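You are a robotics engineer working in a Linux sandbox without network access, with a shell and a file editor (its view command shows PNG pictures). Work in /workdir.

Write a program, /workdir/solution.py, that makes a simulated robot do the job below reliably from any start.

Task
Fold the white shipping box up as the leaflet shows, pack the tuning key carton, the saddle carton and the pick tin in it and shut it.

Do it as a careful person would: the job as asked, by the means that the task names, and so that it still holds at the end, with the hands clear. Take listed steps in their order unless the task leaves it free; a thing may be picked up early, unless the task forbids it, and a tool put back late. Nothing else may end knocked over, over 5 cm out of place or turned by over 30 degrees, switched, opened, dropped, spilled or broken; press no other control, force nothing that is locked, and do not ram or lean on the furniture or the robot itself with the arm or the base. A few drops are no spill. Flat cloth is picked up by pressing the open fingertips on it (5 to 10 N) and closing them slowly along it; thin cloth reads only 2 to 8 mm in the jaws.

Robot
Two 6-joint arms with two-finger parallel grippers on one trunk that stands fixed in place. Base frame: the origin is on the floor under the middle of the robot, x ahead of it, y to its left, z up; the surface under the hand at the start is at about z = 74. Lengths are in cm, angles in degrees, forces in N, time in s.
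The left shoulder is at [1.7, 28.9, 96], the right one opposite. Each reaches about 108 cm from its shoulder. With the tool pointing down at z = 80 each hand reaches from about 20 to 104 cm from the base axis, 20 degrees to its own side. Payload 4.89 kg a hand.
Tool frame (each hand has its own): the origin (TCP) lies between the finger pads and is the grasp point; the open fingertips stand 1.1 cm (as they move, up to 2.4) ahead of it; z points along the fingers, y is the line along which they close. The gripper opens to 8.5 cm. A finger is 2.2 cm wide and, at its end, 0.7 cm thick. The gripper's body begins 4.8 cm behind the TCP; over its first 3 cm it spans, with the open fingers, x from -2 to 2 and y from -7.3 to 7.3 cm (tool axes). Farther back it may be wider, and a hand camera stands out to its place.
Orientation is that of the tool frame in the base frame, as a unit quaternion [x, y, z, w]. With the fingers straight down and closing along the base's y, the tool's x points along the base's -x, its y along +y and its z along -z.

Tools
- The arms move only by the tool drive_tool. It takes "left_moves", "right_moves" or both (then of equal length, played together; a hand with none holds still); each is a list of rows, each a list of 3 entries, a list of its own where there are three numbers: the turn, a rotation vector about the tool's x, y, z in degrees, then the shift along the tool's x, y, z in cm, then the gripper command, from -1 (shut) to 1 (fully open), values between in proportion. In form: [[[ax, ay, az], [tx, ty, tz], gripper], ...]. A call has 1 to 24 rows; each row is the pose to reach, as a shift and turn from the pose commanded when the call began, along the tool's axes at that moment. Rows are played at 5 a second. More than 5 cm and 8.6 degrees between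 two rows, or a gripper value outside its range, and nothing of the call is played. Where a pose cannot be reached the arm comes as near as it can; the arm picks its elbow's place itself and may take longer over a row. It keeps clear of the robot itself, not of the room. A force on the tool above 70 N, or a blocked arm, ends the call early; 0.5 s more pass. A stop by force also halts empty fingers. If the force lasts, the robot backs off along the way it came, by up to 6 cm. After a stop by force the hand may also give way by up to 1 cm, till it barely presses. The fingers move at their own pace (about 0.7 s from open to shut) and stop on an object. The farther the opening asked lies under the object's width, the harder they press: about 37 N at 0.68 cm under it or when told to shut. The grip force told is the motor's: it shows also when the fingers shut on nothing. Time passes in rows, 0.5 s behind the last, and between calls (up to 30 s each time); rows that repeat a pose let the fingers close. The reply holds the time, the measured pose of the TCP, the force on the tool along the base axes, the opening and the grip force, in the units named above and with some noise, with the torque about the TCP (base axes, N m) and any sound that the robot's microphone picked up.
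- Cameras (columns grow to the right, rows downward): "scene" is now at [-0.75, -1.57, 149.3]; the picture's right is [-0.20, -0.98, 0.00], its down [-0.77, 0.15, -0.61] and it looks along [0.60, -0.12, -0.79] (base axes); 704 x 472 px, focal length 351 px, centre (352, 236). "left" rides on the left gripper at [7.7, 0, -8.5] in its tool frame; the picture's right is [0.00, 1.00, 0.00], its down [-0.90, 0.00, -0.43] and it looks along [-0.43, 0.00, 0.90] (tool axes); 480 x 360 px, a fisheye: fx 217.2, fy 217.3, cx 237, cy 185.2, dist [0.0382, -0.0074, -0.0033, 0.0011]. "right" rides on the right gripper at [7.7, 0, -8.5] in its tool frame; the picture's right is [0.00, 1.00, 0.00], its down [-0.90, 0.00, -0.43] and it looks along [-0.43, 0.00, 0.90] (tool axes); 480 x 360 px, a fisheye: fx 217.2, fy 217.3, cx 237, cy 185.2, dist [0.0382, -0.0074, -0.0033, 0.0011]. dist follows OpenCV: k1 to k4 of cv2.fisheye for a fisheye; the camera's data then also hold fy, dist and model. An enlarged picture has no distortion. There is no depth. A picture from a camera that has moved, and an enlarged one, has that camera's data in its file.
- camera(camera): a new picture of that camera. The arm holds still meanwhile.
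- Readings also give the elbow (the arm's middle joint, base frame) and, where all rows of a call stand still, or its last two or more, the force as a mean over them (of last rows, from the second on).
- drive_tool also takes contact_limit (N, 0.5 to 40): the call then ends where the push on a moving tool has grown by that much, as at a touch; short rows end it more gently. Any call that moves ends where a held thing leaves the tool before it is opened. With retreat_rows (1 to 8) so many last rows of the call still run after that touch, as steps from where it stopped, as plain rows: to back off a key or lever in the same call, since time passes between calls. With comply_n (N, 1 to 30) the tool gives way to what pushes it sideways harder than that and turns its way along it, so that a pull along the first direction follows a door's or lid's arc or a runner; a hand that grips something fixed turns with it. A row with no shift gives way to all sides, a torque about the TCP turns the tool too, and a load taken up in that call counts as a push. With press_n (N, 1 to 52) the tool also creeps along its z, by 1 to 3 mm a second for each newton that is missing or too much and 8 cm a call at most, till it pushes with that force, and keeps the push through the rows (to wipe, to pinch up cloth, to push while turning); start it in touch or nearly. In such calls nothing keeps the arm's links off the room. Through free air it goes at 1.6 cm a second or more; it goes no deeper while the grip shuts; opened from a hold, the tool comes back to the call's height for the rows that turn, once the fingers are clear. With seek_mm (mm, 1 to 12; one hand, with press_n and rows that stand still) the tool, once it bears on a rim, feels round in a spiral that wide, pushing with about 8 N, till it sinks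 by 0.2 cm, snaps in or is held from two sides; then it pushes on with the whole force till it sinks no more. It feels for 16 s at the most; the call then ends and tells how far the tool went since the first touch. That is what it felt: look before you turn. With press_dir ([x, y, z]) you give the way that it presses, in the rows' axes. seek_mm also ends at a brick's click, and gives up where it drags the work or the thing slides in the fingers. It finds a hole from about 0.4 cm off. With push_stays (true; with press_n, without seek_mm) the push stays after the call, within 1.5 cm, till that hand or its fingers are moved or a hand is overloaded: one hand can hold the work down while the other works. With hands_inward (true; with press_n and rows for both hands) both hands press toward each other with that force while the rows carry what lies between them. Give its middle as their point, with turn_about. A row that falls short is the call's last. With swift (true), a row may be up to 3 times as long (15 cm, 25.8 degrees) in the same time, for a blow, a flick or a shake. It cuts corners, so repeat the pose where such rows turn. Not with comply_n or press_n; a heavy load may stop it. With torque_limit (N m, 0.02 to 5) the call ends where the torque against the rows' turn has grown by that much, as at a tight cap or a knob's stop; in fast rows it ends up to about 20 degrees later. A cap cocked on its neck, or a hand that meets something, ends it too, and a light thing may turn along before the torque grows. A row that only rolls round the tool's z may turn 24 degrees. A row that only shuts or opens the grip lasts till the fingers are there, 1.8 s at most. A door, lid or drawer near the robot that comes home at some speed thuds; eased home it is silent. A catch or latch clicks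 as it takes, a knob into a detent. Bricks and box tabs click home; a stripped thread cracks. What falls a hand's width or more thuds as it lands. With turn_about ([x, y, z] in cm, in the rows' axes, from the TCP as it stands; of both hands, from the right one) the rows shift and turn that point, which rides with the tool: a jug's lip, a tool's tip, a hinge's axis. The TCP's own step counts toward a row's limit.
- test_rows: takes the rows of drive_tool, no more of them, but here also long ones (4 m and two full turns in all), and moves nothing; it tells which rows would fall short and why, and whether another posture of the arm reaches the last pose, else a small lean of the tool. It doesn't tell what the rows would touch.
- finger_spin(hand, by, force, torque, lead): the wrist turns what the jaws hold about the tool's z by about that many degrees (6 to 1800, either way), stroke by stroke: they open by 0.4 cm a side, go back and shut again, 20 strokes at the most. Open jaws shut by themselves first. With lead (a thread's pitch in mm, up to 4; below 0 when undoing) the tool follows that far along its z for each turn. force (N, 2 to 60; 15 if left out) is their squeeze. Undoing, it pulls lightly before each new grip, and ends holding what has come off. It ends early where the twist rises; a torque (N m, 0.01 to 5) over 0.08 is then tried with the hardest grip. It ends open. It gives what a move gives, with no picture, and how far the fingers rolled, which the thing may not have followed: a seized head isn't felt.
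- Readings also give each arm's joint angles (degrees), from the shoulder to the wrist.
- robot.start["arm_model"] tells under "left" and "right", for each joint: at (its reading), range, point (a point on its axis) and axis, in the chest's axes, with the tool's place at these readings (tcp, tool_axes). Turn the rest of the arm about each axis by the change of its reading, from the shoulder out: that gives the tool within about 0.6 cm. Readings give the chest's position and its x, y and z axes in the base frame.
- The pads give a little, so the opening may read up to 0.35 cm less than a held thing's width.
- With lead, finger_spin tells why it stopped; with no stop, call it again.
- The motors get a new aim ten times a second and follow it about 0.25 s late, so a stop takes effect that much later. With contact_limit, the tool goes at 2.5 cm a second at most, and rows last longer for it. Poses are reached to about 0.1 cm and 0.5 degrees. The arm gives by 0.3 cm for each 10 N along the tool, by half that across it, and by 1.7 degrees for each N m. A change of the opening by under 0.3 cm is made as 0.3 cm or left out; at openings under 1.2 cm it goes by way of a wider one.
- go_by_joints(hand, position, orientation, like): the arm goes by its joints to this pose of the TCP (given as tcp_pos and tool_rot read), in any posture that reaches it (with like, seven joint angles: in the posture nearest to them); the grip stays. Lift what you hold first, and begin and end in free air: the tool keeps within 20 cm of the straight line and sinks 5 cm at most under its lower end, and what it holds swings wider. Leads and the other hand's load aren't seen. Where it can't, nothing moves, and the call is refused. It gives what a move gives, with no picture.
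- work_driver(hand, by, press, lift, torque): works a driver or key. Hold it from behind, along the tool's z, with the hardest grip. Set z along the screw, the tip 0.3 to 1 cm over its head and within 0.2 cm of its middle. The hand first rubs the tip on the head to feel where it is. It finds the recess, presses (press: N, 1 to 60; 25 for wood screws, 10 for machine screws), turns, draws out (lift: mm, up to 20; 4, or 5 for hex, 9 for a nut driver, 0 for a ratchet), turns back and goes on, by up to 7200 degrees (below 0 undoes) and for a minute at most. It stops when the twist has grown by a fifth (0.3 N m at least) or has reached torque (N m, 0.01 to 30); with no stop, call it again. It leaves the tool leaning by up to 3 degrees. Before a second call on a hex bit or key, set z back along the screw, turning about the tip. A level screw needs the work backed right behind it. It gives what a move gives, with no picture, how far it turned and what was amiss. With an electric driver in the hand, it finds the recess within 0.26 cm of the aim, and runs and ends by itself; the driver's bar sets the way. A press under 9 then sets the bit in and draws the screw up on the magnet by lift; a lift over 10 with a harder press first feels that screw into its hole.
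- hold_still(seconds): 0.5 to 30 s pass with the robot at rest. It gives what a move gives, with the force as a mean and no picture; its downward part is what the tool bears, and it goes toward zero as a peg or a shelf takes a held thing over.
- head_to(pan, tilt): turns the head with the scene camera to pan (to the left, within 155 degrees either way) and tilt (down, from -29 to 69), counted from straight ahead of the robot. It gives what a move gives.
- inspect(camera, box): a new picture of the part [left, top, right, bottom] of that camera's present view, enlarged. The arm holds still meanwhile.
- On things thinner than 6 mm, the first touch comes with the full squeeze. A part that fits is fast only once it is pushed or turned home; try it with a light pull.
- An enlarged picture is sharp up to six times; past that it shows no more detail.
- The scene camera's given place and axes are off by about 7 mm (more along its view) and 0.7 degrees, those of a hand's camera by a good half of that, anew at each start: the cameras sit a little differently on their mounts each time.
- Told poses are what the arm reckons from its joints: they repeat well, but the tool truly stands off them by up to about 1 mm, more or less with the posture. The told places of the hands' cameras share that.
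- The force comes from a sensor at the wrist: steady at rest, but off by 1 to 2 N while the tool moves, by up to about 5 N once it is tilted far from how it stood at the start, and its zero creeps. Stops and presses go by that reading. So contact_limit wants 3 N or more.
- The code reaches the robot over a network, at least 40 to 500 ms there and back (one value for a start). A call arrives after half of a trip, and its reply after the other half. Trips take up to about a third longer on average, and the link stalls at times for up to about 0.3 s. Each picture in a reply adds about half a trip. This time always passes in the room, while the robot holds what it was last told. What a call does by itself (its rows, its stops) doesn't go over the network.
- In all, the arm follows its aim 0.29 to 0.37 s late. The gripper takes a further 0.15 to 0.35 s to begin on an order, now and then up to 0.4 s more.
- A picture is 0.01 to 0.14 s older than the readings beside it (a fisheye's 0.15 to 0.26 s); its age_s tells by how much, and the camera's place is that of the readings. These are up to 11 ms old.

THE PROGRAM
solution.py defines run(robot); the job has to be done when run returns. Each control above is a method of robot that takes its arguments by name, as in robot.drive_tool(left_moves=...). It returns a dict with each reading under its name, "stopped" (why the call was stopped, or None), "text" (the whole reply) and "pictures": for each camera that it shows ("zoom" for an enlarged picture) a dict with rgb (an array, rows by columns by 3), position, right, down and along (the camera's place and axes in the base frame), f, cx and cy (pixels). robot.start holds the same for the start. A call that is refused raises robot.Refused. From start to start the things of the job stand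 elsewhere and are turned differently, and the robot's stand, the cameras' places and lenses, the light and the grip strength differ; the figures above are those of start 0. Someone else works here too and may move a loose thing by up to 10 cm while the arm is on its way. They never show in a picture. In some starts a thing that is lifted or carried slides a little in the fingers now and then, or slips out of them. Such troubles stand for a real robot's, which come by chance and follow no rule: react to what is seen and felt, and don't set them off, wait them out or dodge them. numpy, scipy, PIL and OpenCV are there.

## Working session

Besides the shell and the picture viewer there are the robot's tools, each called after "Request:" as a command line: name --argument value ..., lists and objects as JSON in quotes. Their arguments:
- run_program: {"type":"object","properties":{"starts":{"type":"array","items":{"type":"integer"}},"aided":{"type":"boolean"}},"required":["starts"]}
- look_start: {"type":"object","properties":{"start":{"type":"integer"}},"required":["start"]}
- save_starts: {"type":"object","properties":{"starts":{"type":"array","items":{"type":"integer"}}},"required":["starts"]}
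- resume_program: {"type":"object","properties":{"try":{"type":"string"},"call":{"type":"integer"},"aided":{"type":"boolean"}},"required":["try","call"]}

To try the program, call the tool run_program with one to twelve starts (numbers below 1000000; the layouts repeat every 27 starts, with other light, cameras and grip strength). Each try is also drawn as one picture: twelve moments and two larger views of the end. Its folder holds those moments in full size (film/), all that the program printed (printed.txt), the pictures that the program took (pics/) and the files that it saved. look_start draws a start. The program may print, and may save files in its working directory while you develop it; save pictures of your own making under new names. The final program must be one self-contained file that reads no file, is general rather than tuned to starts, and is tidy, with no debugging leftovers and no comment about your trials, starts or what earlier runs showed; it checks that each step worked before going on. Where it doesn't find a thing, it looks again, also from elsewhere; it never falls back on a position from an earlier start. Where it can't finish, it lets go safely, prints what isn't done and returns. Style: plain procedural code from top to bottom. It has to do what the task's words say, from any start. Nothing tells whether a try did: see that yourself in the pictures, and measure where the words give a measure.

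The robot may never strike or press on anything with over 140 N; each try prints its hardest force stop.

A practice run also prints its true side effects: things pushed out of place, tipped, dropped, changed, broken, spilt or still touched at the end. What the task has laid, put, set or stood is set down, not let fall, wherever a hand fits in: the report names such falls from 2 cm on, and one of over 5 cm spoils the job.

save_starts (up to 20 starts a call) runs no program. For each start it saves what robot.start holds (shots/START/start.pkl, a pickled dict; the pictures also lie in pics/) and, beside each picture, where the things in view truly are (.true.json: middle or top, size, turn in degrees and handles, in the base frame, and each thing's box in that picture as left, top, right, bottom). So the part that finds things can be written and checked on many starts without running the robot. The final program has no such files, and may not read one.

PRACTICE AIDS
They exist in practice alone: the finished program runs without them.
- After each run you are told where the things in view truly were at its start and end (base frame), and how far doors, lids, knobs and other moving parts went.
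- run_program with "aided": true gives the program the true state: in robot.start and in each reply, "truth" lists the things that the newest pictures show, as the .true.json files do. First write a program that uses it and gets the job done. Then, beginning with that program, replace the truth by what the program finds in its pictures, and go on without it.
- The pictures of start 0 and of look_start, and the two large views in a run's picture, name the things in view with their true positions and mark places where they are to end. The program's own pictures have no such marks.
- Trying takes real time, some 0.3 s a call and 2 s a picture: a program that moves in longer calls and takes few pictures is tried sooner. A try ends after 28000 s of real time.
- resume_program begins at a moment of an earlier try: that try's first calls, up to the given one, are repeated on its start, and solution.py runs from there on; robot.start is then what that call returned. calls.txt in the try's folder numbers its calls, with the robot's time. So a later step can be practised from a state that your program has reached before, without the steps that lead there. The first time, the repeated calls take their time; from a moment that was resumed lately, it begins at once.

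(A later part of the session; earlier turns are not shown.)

```bash
cd /workdir && ls && cat dev/lib.py
```

```text
dev
pics
runs
shots
solution.py
start0
import numpy as np, cv2, json
from scipy.spatial.transform import Rotation as Rot
np.set_printoptions(precision=2,suppress=True,linewidth=200)
S={}
HANDS=('left','right')
def rot(axis,deg):
    a=np.asarray(axis,float); return Rot.from_rotvec(a/np.linalg.norm(a)*np.radians(deg)).as_matrix()
def frame(z,y):
    z=np.asarray(z,float);z=z/np.linalg.norm(z);y=np.asarray(y,float);y=y-z*(y@z);y/=np.linalg.norm(y)
    return np.column_stack([np.cross(y,z),y,z])
def meas(h):
    r=S['r'];return np.array(r[h+'_tcp_pos'],float),Rot.from_quat(r[h+'_tool_rot']).as_matrix()
def sync(h):
    p,R=meas(h);S[h]=(p,R,S[h][2])
def init(robot,g=None):
    S['robot']=robot;S['r']=robot.start
    for h in HANDS:
        w=robot.start[h+'_width']
        S[h]=meas(h)+(w if w>0.3 and robot.start[h+'_gripper_force']<5 else 0,)
def gcmd(w): return float(np.clip(w/8.5*2-1,-1,1))
def status(tag=''):
    r=S['r'];o=f"{tag} t={r['time_s']:.0f} "
    for h in HANDS:
        p,R=meas(h)
        o+=f"| {h[0]} err{p-S[h][0]} {np.degrees(Rot.from_matrix(R@S[h][1].T).magnitude()):.1f}d F{np.array(r[h+'_contact_force'])} w{r[h+'_width']} "
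    snd=[l for l in r['text'].split('\n') if 'sound' in l.lower() or 'click' in l.lower() or 'heard' in l.lower()]
    print(o,r['stopped'] or '',*snd)
def move(left=None,right=None,step=4.0,turn=8.0,**kw):
    paths={h:p for h,p in (('left',left),('right',right)) if p is not None}
    paths={h:(p if isinstance(p,list) else [p]) for h,p in paths.items()}
    n=max(len(p) for p in paths.values())
    for h in paths: paths[h]=[S[h]]+paths[h]+[paths[h][-1]]*(n-len(paths[h]))
    rows={h:[] for h in paths}
    for i in range(n):
        k=1
        for h,p in paths.items():
            k=max(k,int(np.ceil(np.linalg.norm(p[i+1][0]-p[i][0])/step-1e-6)),int(np.ceil(np.degrees(Rot.from_matrix(p[i][1].T@p[i+1][1]).magnitude())/turn-1e-6)))
        for h,p in paths.items():
            rv=Rot.from_matrix(p[i][1].T@p[i+1][1]).as_rotvec()
            for j in range(1,k+1):
                t=j/k
                rows[h].append((p[i][0]+(p[i+1][0]-p[i][0])*t,p[i][1]@Rot.from_rotvec(rv*t).as_matrix(),p[i][2]+(p[i+1][2]-p[i][2])*t))
    N=len(next(iter(rows.values())))
    i=0
    while i<N:
        m=min(24,N-i)
        for h in rows:
            for j in range(m):
                if np.degrees(Rot.from_matrix(S[h][1].T@rows[h][i+j][1]).magnitude())>160: m=j;break
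        a={}
        for h in rows:
            p0,R0,_=S[h]
            a[h+'_moves']=[[np.degrees(Rot.from_matrix(R0.T@R).as_rotvec()).tolist(),(R0.T@(p-p0)).tolist(),gcmd(w)] for p,R,w in rows[h][i:i+m]]
        r=S['r']=S['robot'].drive_tool(**a,**kw)
        for h in rows: S[h]=rows[h][i+m-1]
        if r['stopped'] or 'press_n' in kw or 'comply_n' in kw:
            for h in rows: sync(h)
            if r['stopped']:
                if 'passed its limit' in r['stopped'] and 'contact_limit' not in kw: raise RuntimeError(r['stopped'])
                return r['stopped']
        i+=m
    return None
def look(cam='scene',box=None):
    r=S['robot'].inspect(camera=cam,box=box) if box is not None else S['robot'].camera(camera=cam)
    S['truth']=r.get('truth',[])
    return next(iter(r['pictures'].values()))
def setbox(truth):
    for t in truth:
        if t['name']=='white shipping box':
            S['O']=np.array([t['centre'][0],t['centre'][1],74.0]);S['B']=rot([0,0,1],t['yaw']);S['yaw']=t['yaw']
def angles():
    o=''
    for t in S['truth']:
        if t['name']=='white shipping box': o=f"box {t['centre']} yaw {t['yaw']} tilt {t['tilt']} "+o
        elif t['name'].startswith('white ship') and abs(t.get('now',0))>1 and S.get('only','') in t['name'].replace('back wall','back lid'): o+=f"{t['name'][19:]}={t['now']:.1f} "
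    print('   ',o)
def W(u,v,z): return S['O']+S['B']@np.array([u,v,z],float)
def D(u,v,z): return S['B']@np.array([u,v,z],float)
def project(p,X):
    d=np.asarray(X,float)-p['position']
    x,y,z=d@p['right'],d@p['down'],d@p['along']
    if p.get('model')=='fisheye':
        r=np.hypot(x,y)+1e-9; th=np.arctan2(r,z); k=p['dist']
        t=th*(1+k[0]*th**2+k[1]*th**4+k[2]*th**6+k[3]*th**8)
        return np.stack([p['cx']+p['f']*t*x/r,p['cy']+p['fy']*t*y/r],-1)
    return np.stack([p['cx']+p['f']*x/z,p['cy']+p.get('fy',p['f'])*y/z],-1)
def snap(X=None,half=60,tag=''):
    if 'scene' not in S:
        S['scene']=S['robot'].start['pictures'].get('scene') or look('scene')
    c=project(S['scene'],W(0,0,3) if X is None else X)
    p=look('scene',[int(max(0,c[0]-1.5*half)),int(max(0,c[1]-half)),int(min(704,c[0]+1.5*half)),int(min(472,c[1]+half))])
    if tag: print(tag)
    angles()
    return p
def tiplen(w): return np.sqrt(5.75**2-(w/2-0.57)**2)-3.3
def tip(P,R,w=0,off=(0,0,0)):
    return (np.asarray(P,float)-R@(np.array([0,0,tiplen(w)])+np.asarray(off,float)),R,w)
def shift(h,d,w=None):
    p,R,g=S[h];return (p+np.asarray(d,float),R,g if w is None else w)
def still(t=0.5):
    S['r']=S['robot'].hold_still(seconds=t)
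def force(h): return np.array(S['r'][h+'_contact_force'],float)
def bstat(tag=''):
    r=S['r'];o=f"{tag} "
    for h in HANDS:
        p,R=meas(h);t=S['B'].T@(p+R[:,2]*tiplen(r[h+'_width'])-S['O'])
        e=np.linalg.norm(p-S[h][0]);a=np.degrees(Rot.from_matrix(R@S[h][1].T).magnitude())
        o+=f"| {h[0]} tip{t} F{np.round(S['B'].T@force(h),1)} w{r[h+'_width']:.1f} "+(f'ERR {e:.1f} {a:.0f}d ' if e>.4 or a>1.5 else '')
    extra=[l for l in r['text'].split('\n') if not l.startswith(('left','right','time_s','chest','head','stopped'))]
    print(o,(r["stopped"] or "")[:70],*[x[:60] for x in extra])
```

```bash
cd /workdir && cat dev/steps.py && cat dev/e.py && cat dev/mk.sh
```

```text
UP=np.array([0,0,1.])
TIP=np.array([[sx*x,sy*y,z] for x,y,z in ((.8,.3,0),(1.1,.3,-.3),(.65,.72,-.6)) for sx in(-1,1) for sy in(-1,1)])
def sin(a): return np.sin(np.radians(a))
def cos(a): return np.cos(np.radians(a))
def V(*a): return np.array(a,float)
def lean(toward,deg,cam):
    """box-frame tool orientation: top leaning toward a direction, camera on the side cam"""
    z=-(np.asarray(toward,float)*sin(deg)+UP*cos(deg));x=np.asarray(cam,float);x=x-z*(x@z);x/=np.linalg.norm(x)
    return np.column_stack([x,np.cross(z,x),z])
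def P(p,R,w=0,side=0):
    """box-frame tip point (side=+-1: that finger's pad face) -> world pose"""
    return tip(W(*p),S['B']@R,w,(0,side*w/2,0))
def here(h,side=0):
    p,R=meas(h);w=S[h][2];return S['B'].T@(p+R@V(0,side*w/2,tiplen(w))-S['O'])
def bforce(h): return S['B'].T@force(h)
def go(h,path,**kw): return move(**{h:path},**kw)
def press(h,n,d=(0,0,-1),rows=4,stay=True):
    kw=dict(push_stays=True) if stay else {}
    go(h,[S[h]]*rows,press_n=n,press_dir=(S[h][1].T@S['B']@V(*d)).tolist(),**kw)
def reach(R,n): return np.max(TIP@R.T@n)
def hold(h,u,v,R,w=3,n=25,up=9):
    z=.3+reach(R,-UP)
    go(h,P((u,v,z+up),R,w));go(h,P((u,v,z+.25),R,w),step=2)
    press(h,n);print('hold',here(h),bforce(h))
def release(h,up=9):
    sync(h);go(h,[shift(h,[0,0,up])]*2,step=2);sync(h)
def edge_lift(h,H,e,L,cam,upto=42):
    R=lean(e,5,cam);w=5;side=np.sign(R[:,1]@e);H=V(*H)
    def at(r,z): return P(H*[1,1,0]+e*r+UP*z,R,w,side)
    go(h,at(L+.7,8));go(h,at(L+.7,.45),step=2)
    go(h,at(L+.7,-.5),step=.12,contact_limit=3);z=here(h,side)[2]-.02
    go(h,at(L+.1,z))
    press(h,9,-e,8,False);r0=(here(h,side)-H)@e
    print('edge',z,r0,bforce(h))
    go(h,[at((r0-.15-.004*a)*cos(a),z+(r0-.15-.004*a)*sin(a)) for a in np.arange(0,upto+1,2.)]);print('lifted',bforce(h))
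    a=upto;go(h,[at(r0*cos(a-10)+.1,z+r0*sin(a-10)),at(r0*cos(a-20)+.3,z+r0*sin(a-20)),at(r0+1,z+r0*sin(a-20))],step=.5)
def tip_path(H,e,n,L,R,angs,s=1.6):
    out=[];H=V(*H);z=R[:,2];el=np.degrees(np.arctan2(-z@n,-z@e));m=-e*sin(el)+n*cos(el)
    for a in angs:
        d=e*cos(a)+n*sin(a);t=-e*sin(a)+n*cos(a)
        p=H+d*L-t*.15+z*s-m*reach(R,m) if a<el else H+d*(L-s)-t*(.15+reach(R,t))
        p[2]=max(p[2],reach(R,-UP)+.08)
        out.append(p)
    return out
def fold_side(h,sg,upto=160):
    e=V(sg,0,0);H=(sg*8.15,0,.15);cam=V(0,1,0)
    edge_lift(h,H,e,5.3,cam)
    R=lean(e,18,cam);p0=tip_path(H,e,UP,5.3,R,[15])[0]
    go(h,[shift(h,S['B']@e*1+UP*2),P(p0+e*1.5+UP*4,R,2),P(p0+e*1.5+UP,R)],step=2)
    refresh()
    def at(a):
        R=lean(e,np.interp(a,[60,130],[18,30]),cam);return P(tip_path(H,e,UP,5.3,R,[a],1.4)[0],R)
    go(h,[P(p0+e*.8,R)]+[at(a) for a in np.linspace(15,upto,20)]+[at(upto)]*3);print('over',bforce(h),here(h));still(8);snap(half=50)
    go(h,[at(a) for a in np.linspace(upto,70,8)]+[(at(70)[0]+UP*6,)+at(70)[1:]],step=2);refresh()
def fold_ear(h,su,sv,upto=145):
    e=V(0,sv,0);n=V(-su,0,0);H=V(su*8.15,sv*7.3,.8);R=lean(e,15,V(1,0,0))
    def at(a,dz=0):
        d=e*cos(a)+n*sin(a);t=-e*sin(a)+n*cos(a)
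        return P(H+d*4.2-t*(.15+reach(R,t))+UP*dz,R)
    go(h,at(-50,7));go(h,[at(-50)],step=2)
    go(h,[at(a) for a in np.linspace(-35,upto,21)]+[at(upto)]*3);print('over',bforce(h));still(3);snap(half=50)
    go(h,[at(a) for a in np.linspace(upto,40,8)]+[at(40,7)],step=2);snap(half=50)
def refresh():
    snap(half=70);setbox(S['truth'])
def drag(h,poses):
    R=lean(V(0,1,0),0,V(1,0,0))
    go(h,P((0,5,8),R,8.5));go(h,P((0,5,.55),R,8.5),step=2);press(h,12,stay=False)
    p=S['B'].T@(S[h][0]-S['O']);path=[]
    for x,y,a in poses:
        B=rot(UP,a);path.append((V(x,y,74)+B@p,B@R,8.5))
    go(h,path,step=1.5,turn=4,press_n=12);release(h)
def upright(sv=1): return lean(V(0,sv,0),0,V(0,sv,0))
def park(h):
    sv=1 if h=='right' else -1
    go(h,[shift(h,[0,0,max(0,88-S[h][0][2])]),P((0,sv*24,20),lean(V(0,sv,0),0,V(1,0,0)),S[h][2])])
def sides():
    go('right',P((12,12,14),upright(),5))
    hold('left',-2,0,lean(V(0,-1,0),37,V(0,1,0)),0,35)
    fold_side('right',1)
    go('right',[P((14,16,14),upright(),5),P((-12,16,14),upright(),5)]);release('left',3)
    hold('left',2,0,lean(V(0,-1,0),37,V(0,1,0)),0,35,2)
    fold_side('right',-1)
def back_ears():
    go('right',[P((-12,14,12),lean(V(0,1,0),15,V(1,0,0)))])
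    release('left',3);hold('left',0,-4,lean(V(0,-1,0),37,V(0,1,0)),1.5,25,2)
    fold_ear('right',-1,1);fold_ear('right',1,1)
    park('right');release('left');park('left')
def front_ears():
    go('left',P((-10,-14,12),lean(V(0,-1,0),15,V(1,0,0))))
    hold('right',0,3,lean(V(0,1,0),30,V(0,1,0)),1.5,25)
    fold_ear('left',-1,-1);fold_ear('left',1,-1)

def front_wall(h='left'):
    e=V(0,-1,0);R=lean(e,5,V(1,0,0));w=5;side=np.sign(R[:,1]@e)
    def at(s,z): return P((0,-7.65-s,z),R,w,side)
    go(h,at(11.8,9));go(h,at(11.8,.45),step=2)
    go(h,at(11.8,-.5),step=.12,contact_limit=3);z0=here(h,side)[2]-.02
    go(h,at(11.2,z0))
    press(h,5,-e,6,False);s0=-7.65-here(h,side)[1]
    print('edge',z0,s0,bforce(h))
    def arc(a,dr=0): return at(s0-5.55+(5.5+dr)*cos(a),z0+(5.5+dr)*sin(a))
    go(h,[arc(a) for a in np.linspace(0,50,18)]+[arc(50)]*5);print(bforce(h));snap(half=50)
    go(h,[arc(40,.1),arc(30,.4),arc(25,1.5)],step=.5);snap(half=50)
def roll_over(h='left'):
    refresh()
    e=V(0,-1,0)
    def pose(s,z,lam,w):
        R=lean(e,lam,V(1,0,0));return P((0,-7.65-s,z),R,w,-np.sign(R[:,1]@e))
    def at(f):
        r=np.interp(f,[0,90,150],[3.6,3.5,4.4]);lam=np.interp(f,[0,60,90,150],[30,25,22,0])
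        d=V(-sin(f),cos(f));t=V(-cos(f),-sin(f));a=V(sin(lam),cos(lam));b=V(-cos(lam),sin(lam))
        k=max((a*0,b*.3,b*.72+a*.6),key=lambda q:q@t)
        p=V(-.66*sin(f/2),5.47+.66*cos(f/2))+d*r-t*.15-k
        w=4.6 if f<85 else (.25-p[0])/cos(lam)
        return pose(p[0],p[1],lam,w)
    go(h,[shift(h,S['B']@V(0,-1,5)),pose(13,6,35,0),pose(13,.4,35,0)],step=2)
    go(h,[pose(11,.4,35,0),pose(10,.9,35,0)]+[pose(9.3*cos(a),9.3*sin(a),35,0) for a in range(15,50,5)],step=.5);print(bforce(h));snap(half=50)
    go(h,[pose(9.2*cos(a),9.2*sin(a),33,np.interp(a,[50,85],[0,4.6])) for a in range(50,91,5)]+[at(f) for f in range(30,61,6)]);print(bforce(h));snap(half=50)
    go(h,[at(f) for f in np.linspace(60,155,23)]);bstat('155');snap(half=50)
    go(h,[pose(.2-w,1.3,0,w) for w in(2.4,2,1.6,1.2,.8,.8,.8)]);bstat();snap(half=50)
    p=pose(-.33,1.3,0,0);go(h,[p]*4);bstat();snap(half=50)
    if S['r'][h+'_width']>1.2:
        go(h,[(p[0]+UP*z,)+p[1:] for z in(.2,.4,.6,.6,.3,0,0)]);bstat();snap(half=50)
    go(h,[pose(-1.6,1.5,0,2.6)]*3+[pose(-1.6,10,0,2.6)],step=2);bstat();snap(half=50)
def grab_front(h='left'):
    R=lean(V(0,-1,0),0,V(1,0,0))
    go(h,[P((0,-7.32,10),R,3),P((0,-7.32,2.5),R,3)],step=2);go(h,[P((0,-7.32,2.5),R,.6)]*4)
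def carry(x,y,a,h='left'):
    p,R,w=S[h];B=rot(UP,a);O=V(x,y,74)
    go(h,(O+B@S['B'].T@(p-S['O']),B@S['B'].T@R,w),step=1,turn=3);S['O']=O;S['B']=B
def ang(name,default=0):
    for t in S['truth']:
        if t['name']=='white shipping box '+name: S['a_'+name]=t['now']
    return S.get('a_'+name,default)
def dirv(a): return V(0,cos(a),sin(a))
def lid_hinge(b): return V(0,7.65,.15)+5.3*dirv(b)
def flap_hinge(b,l): return lid_hinge(b)+14.3*dirv(b+l)
def on_flap(b,l,g,w,out=0):
    return P(flap_hinge(b,l)+(1.4+out)*dirv(g),lean(V(0,1,0),90-g,V(1,0,0)),w)
def lid_up(h='right'):
    e=V(0,1,0);R=lean(e,5,V(1,0,0));w=5;side=np.sign(R[:,1]@e)
    def at(s,z): return P((0,7.65+s,z),R,w,side)
    go(h,at(24.8,9));go(h,at(24.8,.45),step=2)
    go(h,at(24.8,-.5),step=.12,contact_limit=3);z0=here(h,side)[2]-.02
    go(h,at(24.2,z0))
    press(h,8,-e,7,False);s0=here(h,side)[1]-7.65
    print('edge',z0,s0,bforce(h))
    def arc(a,dr=0):
        r=4.35-min(a,20)*.015+dr;return at(s0-4.45+r*cos(a),z0+r*sin(a))
    go(h,[arc(a) for a in np.linspace(0,40,18)]+[arc(40)]*5);print(bforce(h));snap(W(0,15,5))
    go(h,[arc(32,.3),arc(25,.7),arc(20,1.8)],step=.5);snap(W(0,15,5))
    def low(a): return at(19.6+4.45*cos(a)+.15*sin(a),z0+.12+4.45*(sin(a)-sin(15)))
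    go(h,[at(25,z0+.12),at(24.2,z0+.12)]+[low(a) for a in np.linspace(15,88,18)],step=.5);print(bforce(h));snap(W(0,15,5))
    go(h,[at(19.9,1.6)]+[on_flap(0,0,90,0)]*5,step=.5);bstat('pinch')
    p=S[h];go(h,[shift(h,S['B']@V(0,.3,0))]*3);bstat('tug');go(h,p)
    go(h,[on_flap(b,min(b,10),np.interp(b,[0,90],[90,82]),0) for b in np.linspace(0,90,20)]);bstat('up');still(5);snap(W(0,15,8))
    go(h,[on_flap(b,5,np.interp(b,[50,90],[52,82]),0) for b in np.linspace(90,50,10)]+[on_flap(50,5,52,0)]*8);bstat('back');snap(W(0,15,8))
    go(h,[on_flap(50,5,52,6)]*3+[on_flap(50,5,52,6,6)],step=2);snap(W(0,15,8))
def fold_wing(sg,upto=130,h='right'):
    b=ang('back wall',45);l=ang('lid',5);assert b>20
    d=dirv(b+l);n=dirv(b+l+90);H=lid_hinge(b)+V(sg*7.7,0,0)+10.3*d
    def at(a,w,out=0):
        k=V(sg*cos(a),0,0)+n*sin(a);R=np.column_stack([sg*k,np.cross(-d,sg*k),-d])
        return P(H+3*k+d*out,R,w)
    go(h,[at(0,6,11)]);go(h,[at(0,6)],step=2);go(h,[at(0,0)]*5);bstat('pinch')
    go(h,[at(a,0) for a in np.linspace(0,upto,20)]);bstat('over');still(4);snap(W(0,15,8))
    back=.58*upto
    go(h,[at(a,0) for a in np.linspace(upto,back,8)]);go(h,[at(back,2)]*3+[at(back,2,11)],step=2);snap(W(0,15,8))
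DRY=False
def run(robot):
    init(robot);setbox(robot.start['truth']);S['left']=S['left'][:2]+(.6,)
    S['only']='lid'
    if DRY: grab_front()
    lid_up();fold_wing(1);fold_wing(-1);bstat()
#!/bin/bash
cat /workdir/dev/lib.py /workdir/dev/steps.py "$@" > /workdir/solution.py
```

```bash
cd /workdir && ls runs | tail -8 && tail -5 runs/026_start11/calls.txt && ls runs/026_start11 runs/026_start11/pics | head -60 && cat dev/tile.py dev/dry.py dev/util.py; ls pics start0 start0/pics
```

```text
020_start1
021_start1
022_start11
022_start18
023_start11
024_start11
025_start11
026_start11
144 366.2 s hold_still
145 366.6 s inspect
146 369.6 s drive_tool
147 372.9 s drive_tool
148 373.3 s inspect
runs/026_start11:
calls.txt
film
film.png
pics
printed.txt
solution.py

runs/026_start11/pics:
144_zoom.json
144_zoom.png
152_scene.json
152_scene.png
153_zoom.json
153_zoom.png
155_zoom.json
155_zoom.png
157_zoom.json
157_zoom.png
164_zoom.json
164_zoom.png
167_zoom.json
167_zoom.png
169_zoom.json
169_zoom.png
176_zoom.json
176_zoom.png
179_zoom.json
179_zoom.png
186_zoom.json
186_zoom.png
189_zoom.json
189_zoom.png
import sys,glob,cv2,numpy as np,os
# tile.py run first last [cols] [scale]
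run=sorted(glob.glob('/workdir/runs/*'))[-1] if sys.argv[1]=='last' else glob.glob('/workdir/runs/'+sys.argv[1]+'*')[0]
fs=[f for f in sorted(glob.glob(run+'/pics/*.png')) if not os.path.basename(f).startswith('000_')]
a=int(sys.argv[2]) if len(sys.argv)>2 else 0; b=int(sys.argv[3]) if len(sys.argv)>3 else 999
cols=int(sys.argv[4]) if len(sys.argv)>4 else 2; sc=float(sys.argv[5]) if len(sys.argv)>5 else 1
fs=fs[a:b]; ims=[]
for f in fs:
    im=cv2.imread(f); c=np.zeros((472,704,3),np.uint8); s=min(704/im.shape[1],472/im.shape[0]); im=cv2.resize(im,None,fx=s,fy=s); c[:im.shape[0],:im.shape[1]]=im[:472,:704]
    c=np.clip(255*(c/255.)**0.75,0,255).astype(np.uint8)
    cv2.putText(c,os.path.basename(f),(5,22),0,.8,(0,255,255),2); ims.append(cv2.resize(c,None,fx=sc,fy=sc,interpolation=cv2.INTER_AREA))
while len(ims)%cols: ims.append(np.zeros_like(ims[0]))
cv2.imwrite('/tmp/a.png',np.vstack([np.hstack(ims[i:i+cols]) for i in range(0,len(ims),cols)])); print(run,len(fs))
import sys,pickle,numpy as np
from scipy.spatial.transform import Rotation as Rot
ST=pickle.load(open('/workdir/shots/0/start.pkl','rb'))
J=[0,1,3,4,5,6]
def rv(a,t):
    K=np.array([[0,-a[2],a[1]],[a[2],0,-a[0]],[-a[1],a[0],0]]);return np.eye(3)+np.sin(t)*K+(1-np.cos(t))*K@K
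class Arm:
    def __init__(s,h):
        m=ST['arm_model'][h];s.q0=np.radians(np.array(m['at'])[J]);s.q=s.q0.copy();s.rng=np.radians(np.array(m['range'])[J])
        s.pt=np.array(m['point'])[J]+[0,0,96];s.ax=np.array(m['axis'])[J];s.ax/=np.linalg.norm(s.ax,axis=1)[:,None]
        s.tcp=np.array(m['tcp'])+[0,0,96];s.R0=Rot.from_matrix(np.array(m['tool_axes']).T).as_matrix();s.w=8.5
    def fk(s,q):
        R=np.eye(3);t=np.zeros(3);P=[];A=[]
        for i in range(6):
            P.append(R@s.pt[i]+t);A.append(R@s.ax[i]);r=rv(s.ax[i],q[i]-s.q0[i]);t=t+R@(s.pt[i]-r@s.pt[i]);R=R@r
        return R@s.tcp+t,R@s.R0,np.array(P),np.array(A)
    def ik(s,p,Rt,q=None):
        q=(s.q if q is None else q).copy()
        for it in range(60):
            x,R,P,A=s.fk(q);e=np.r_[p-x,20*Rot.from_matrix(Rt@R.T).as_rotvec()]
            if e@e<1e-4: break
            Jm=np.vstack([np.cross(A,x-P).T,20*A.T]);d=np.linalg.solve(Jm.T@Jm+.5*np.eye(6),Jm.T@e);q=np.clip(q+d*min(1,.3/np.abs(d).max()),s.rng[:,0],s.rng[:,1])
        return q,np.sqrt(e@e)
    def balls(s):
        x,R,P,A=s.fk(s.q);o=[];names=[]
        def seg(n,a,b,r,k):
            for t in np.linspace(0,1,k): o.append(np.r_[a+(b-a)*t,r]);names.append(n)
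        d=(P[3]-P[2]);seg('fore',P[2],P[3],4.3,12);u=(P[4]-P[3])/12.7;seg('w1',P[3]-u*2,P[4],4.2,6)
        w=x-R[:,2]*24.2;v=(w-P[4])/10;seg('w2',P[4]-v*2,w,4.2,5);seg('w3',w-R[:,2]*2,x-R[:,2]*11,4.2,7)
        hw=s.w/2;tl=np.sqrt(5.75**2-(hw-.57)**2)-3.3
        T=lambda a,b,c:x+R@np.array([a,b,c])
        for g in(-1,1):
            for xx in(-.6,.6): seg('pad',T(xx,g*(hw+.3),tl-.45),T(xx,g*(hw+.3),tl-4),.5,6)
            seg('fol',T(0,g*(hw+.8),tl-4.6),T(0,g*(hw+2.2),tl-5.3),1.1,2)
            k=(5.69+.55*hw/4.25,-6.5-2.5*hw/4.25);seg('knu',T(0,g*(hw+2.2),tl-5.3),T(0,g*(k[0]-.3),k[1]),1.,5)
            for xx in(-1.1,1.1): seg('link',T(xx,g*(hw+.7),tl-4.5),T(xx,g*1.3,-7.7),.9,5)
        seg('cam',T(7.9,0,-9.6),T(8.3,0,-10.6),2.0,2);seg('stalk',T(3,0,-11.5),T(7,0,-11),.8,4)
        return np.array(o),names
class Refused(Exception): pass
class Dry:
    Refused=Refused
    def __init__(s,box,quiet=False):
        s.a={h:Arm(h) for h in('left','right')};s.t=0;s.box=box;s.n=0;s.start=s.rep();s.start['pictures']=ST['pictures'];s.worst={};s.log=[]
    def rep(s,stopped=None):
        r=dict(stopped=stopped,text='',time_s=s.t,truth=[dict(name='white shipping box',centre=[s.box[0],s.box[1],74.1],yaw=s.box[2],tilt=0)])
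        for h,a in s.a.items():
            x,R,_,_=a.fk(a.q);r[h+'_tcp_pos']=x;r[h+'_tool_rot']=Rot.from_matrix(R).as_quat();r[h+'_contact_force']=[0,0,0];r[h+'_width']=a.w;r[h+'_gripper_force']=0
            r[h+'_joint angles']=np.insert(np.degrees(a.q),2,0);r[h+'_wrist_torque']=[0,0,0]
        return r
    def where(s):
        import traceback
        return '>'.join(f'{f.name}:{f.lineno}' for f in traceback.extract_stack() if 'solution' in f.filename and f.name not in('move','go','run'))
    def note(s,kind,val,txt):
        k=(kind,s.where())
        if k not in s.worst or val<s.worst[k][0]: s.worst[k]=(val,txt)
    def drive_tool(s,left_moves=None,right_moves=None,**kw):
        M={h:m for h,m in(('left',left_moves),('right',right_moves)) if m};T0={h:s.a[h].fk(s.a[h].q)[:2] for h in M};s.t+=.8;s.n+=1
        for i in range(len(next(iter(M.values())))):
            s.t+=.2
            for h in M:
                r,t,g=M[h][i];a=s.a[h];p=T0[h][0]+T0[h][1]@t;R=T0[h][1]@Rot.from_rotvec(np.radians(r)).as_matrix()
                a.q,e=a.ik(p,R);a.w=(g+1)*4.25;q=np.degrees(a.q)
                if e>.1: s.note('IK '+h,-e,f'{np.round(q)} at {np.round(p)}')
                m=np.degrees(np.minimum(a.q-a.rng[:,0],a.rng[:,1]-a.q));m[4]=min(m[4],abs(q[4])-5,175-abs(q[4]))
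                if m.min()<8: s.note('lim '+h,m.min(),f'{np.round(q)}')
            (A,na),(B,nb)=s.a['left'].balls(),s.a['right'].balls()
            d=np.linalg.norm(A[:,None,:3]-B[None,:,:3],axis=2)-A[:,None,3]-B[None,:,3];k=np.unravel_index(d.argmin(),d.shape)
            if d[k]<2: s.note('arms',d[k],f'L {na[k[0]]} R {nb[k[1]]}')
            for h,X,n in(('left',A,na),('right',B,nb)):
                z=X[:,2]-X[:,3]-74;z[np.array(n)=='pad']=9;k=z.argmin()
                if z[k]<1: s.note('table '+h,z[k],n[k])
                if 'contact_limit' in kw and h in M and (X[:,2]-X[:,3]).min()<73.98: return s.rep('touch')
        return s.rep()
    def hold_still(s,seconds): s.t+=seconds;return s.rep()
    def camera(s,camera,box=None):
        r=s.rep();r['pictures']={camera:ST['pictures'][camera]};return r
    inspect=camera
    def head_to(s,**k): return s.rep()
if __name__=='__main__':
    import io,contextlib
    sys.path.insert(0,'/workdir');import solution
    v=[float(x) for x in sys.argv[1:]]
    for box in zip(v[0::3],v[1::3],v[2::3]):
        d=Dry(box);solution.S.clear();solution.DRY=True
        with contextlib.redirect_stdout(io.StringIO()): solution.run(d)
        print(box,f't={d.t:.0f} calls={d.n}')
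        for k,(a,b) in d.worst.items(): print(f'   {k[0]} {a:.1f} {b} @{k[1]}')
import json,numpy as np,cv2
def loadpic(path):
    p=json.load(open(path.replace('.png','.json')))
    p={k:(np.array(v) if isinstance(v,list) else v) for k,v in p.items()}
    p['rgb']=cv2.imread(path)[...,::-1].copy()
    return p
def project(p,X):
    d=np.asarray(X,float)-p['position']
    x,y,z=d@p['right'],d@p['down'],d@p['along']
    if p.get('model')=='fisheye':
        r=np.hypot(x,y)+1e-9; th=np.arctan2(r,z); k=p['dist']
        t=th*(1+k[0]*th**2+k[1]*th**4+k[2]*th**6+k[3]*th**8)
        return np.stack([p['cx']+p['f']*t*x/r,p['cy']+p['fy']*t*y/r],-1)
    return np.stack([p['cx']+p['f']*x/z,p['cy']+p.get('fy',p['f'])*y/z],-1)
def rectify(p,c,yaw,ur,vr,z,s=20):
    a=np.radians(yaw);U=np.array([np.cos(a),np.sin(a),0]);V=np.array([-np.sin(a),np.cos(a),0])
    us=np.arange(ur[0],ur[1],1/s);vs=np.arange(vr[1],vr[0],-1/s)
    X=np.array([c[0],c[1],z])+us[None,:,None]*U+vs[:,None,None]*V
    m=project(p,X).astype(np.float32)
    return cv2.remap(p['rgb'],m[...,0],m[...,1],cv2.INTER_CUBIC)
pics:

start0:
pics

start0/pics:
000_left.json
000_left.png
000_right.json
000_right.png
000_scene.json
000_scene.png
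```

View /workdir/runs/026_start11/pics/189_zoom.png

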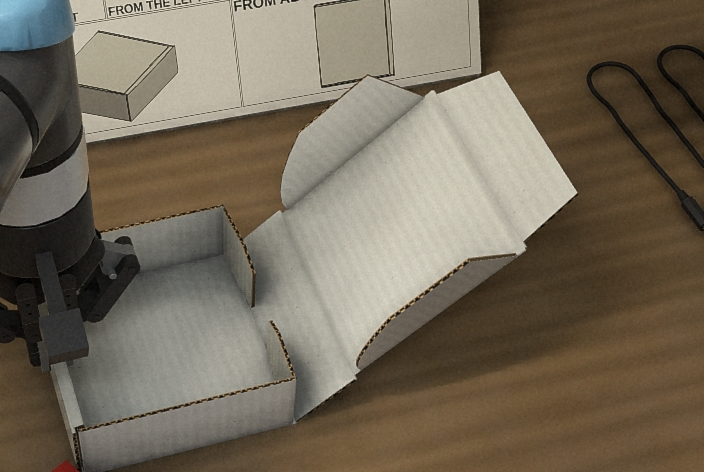

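View /workdir/start0/pics/000_scene.png

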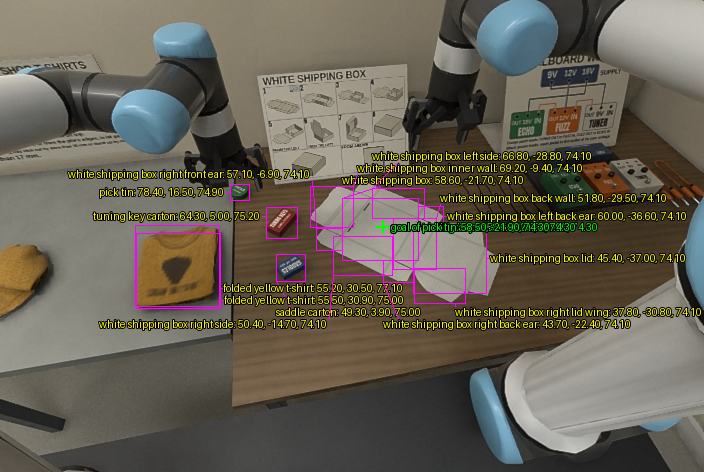

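```bash
cd /workdir && cat runs/026_start11/printed.txt; python3 - <<'E'
import json,glob
f=sorted(glob.glob('shots/11/pics/*scene*.true.json'))
print(f)
for t in json.load(open(f[0])): print(t)
E
```

```text
edge -0.0022943742089194114 23.739926760781998 [ 0.48  6.32 -0.2 ]
[-0.11  8.8   2.1 ]
    box [54.9, -16.6, 74.2] yaw 178.0 tilt 0 lid flap=37.7 
    box [54.8, -17.1, 74.2] yaw 178.0 tilt 0 lid flap=17.7 
[0.09 3.21 0.3 ]
    box [54.8, -17.0, 74.2] yaw 178.0 tilt 0 lid flap=85.8 
pinch | l tip[-0.2  -7.49  2.49] F[-0.2 -3.8  0.2] w1.0 | r tip[ 0.01 27.1   1.59] F[0.4 1.3 2.6] w0.3  
tug | l tip[-0.17 -7.35  2.5 ] F[ 0.1  1.9 -0.2] w1.0 | r tip[ 0.02 27.26  1.6 ] F[-1.  -1.8  3.1] w0.3  
up | l tip[-0.21 -7.41  2.52] F[ 1.1 -0.8  0.5] w1.0 | r tip[ 0.07  5.19 20.96] F[-1.   1.2  1.5] w0.3  
    box [54.8, -17.1, 74.2] yaw 178.0 tilt 0 lid flap=-18.9 lid=12.7 
back | l tip[-0.21 -7.44  2.52] F[ 0.4 -1.8  0.1] w1.0 | r tip[ 0.06 20.06 17.1 ] F[1.7 2.7 3.6] w0.3  
    box [54.8, -17.0, 74.2] yaw 178.0 tilt 0 lid flap=-3.2 lid=5.1 
    box [54.8, -17.1, 74.2] yaw 178.0 tilt 0 lid=3.0 
pinch | l tip[-0.2  -7.4   2.52] F[0.1 0.1 0.3] w1.0 | r tip[10.75 18.13 11.52] F[1.1 0.4 0. ] w0.3  
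over | l tip[-0.22 -7.43  2.57] F[-1.3 -0.8  1.2] w1.0 | r tip[ 5.83 16.46 13.13] F[2.5 1.8 1.5] w0.3  
    box [54.8, -17.0, 74.2] yaw 178.0 tilt 0 right lid wing=128.3 lid flap=-48.9 lid=2.6 
    box [54.8, -17.1, 74.2] yaw 178.0 tilt 0 lid flap=-6.7 right lid wing=74.7 
pinch | l tip[-0.21 -7.4   2.52] F[ 0.5 -0.1 -0.3] w1.0 | r tip[-10.63  18.1   11.52] F[1.4 0.1 0.1] w0.3  
over | l tip[-0.17 -7.4   2.57] F[ 2.1 -1.1  0.9] w1.0 | r tip[-5.73 16.43 13.14] F[-1.2  2.3  0.9] w0.3  
    box [54.8, -17.0, 74.2] yaw 178.0 tilt 0 left lid wing=128.8 lid flap=-56.3 right lid wing=74.6 
    box [54.8, -17.1, 74.2] yaw 178.0 tilt 0 lid flap=-12.0 left lid wing=75.0 
 | l tip[-0.19 -7.4   2.5 ] F[-0.6 -0.  -0.5] w1.0 | r tip[-8.41 23.31 21.73] F[ 1.2  0.5 -0.1] w2.0  
['shots/11/pics/000_scene.true.json']
time_s
things
```

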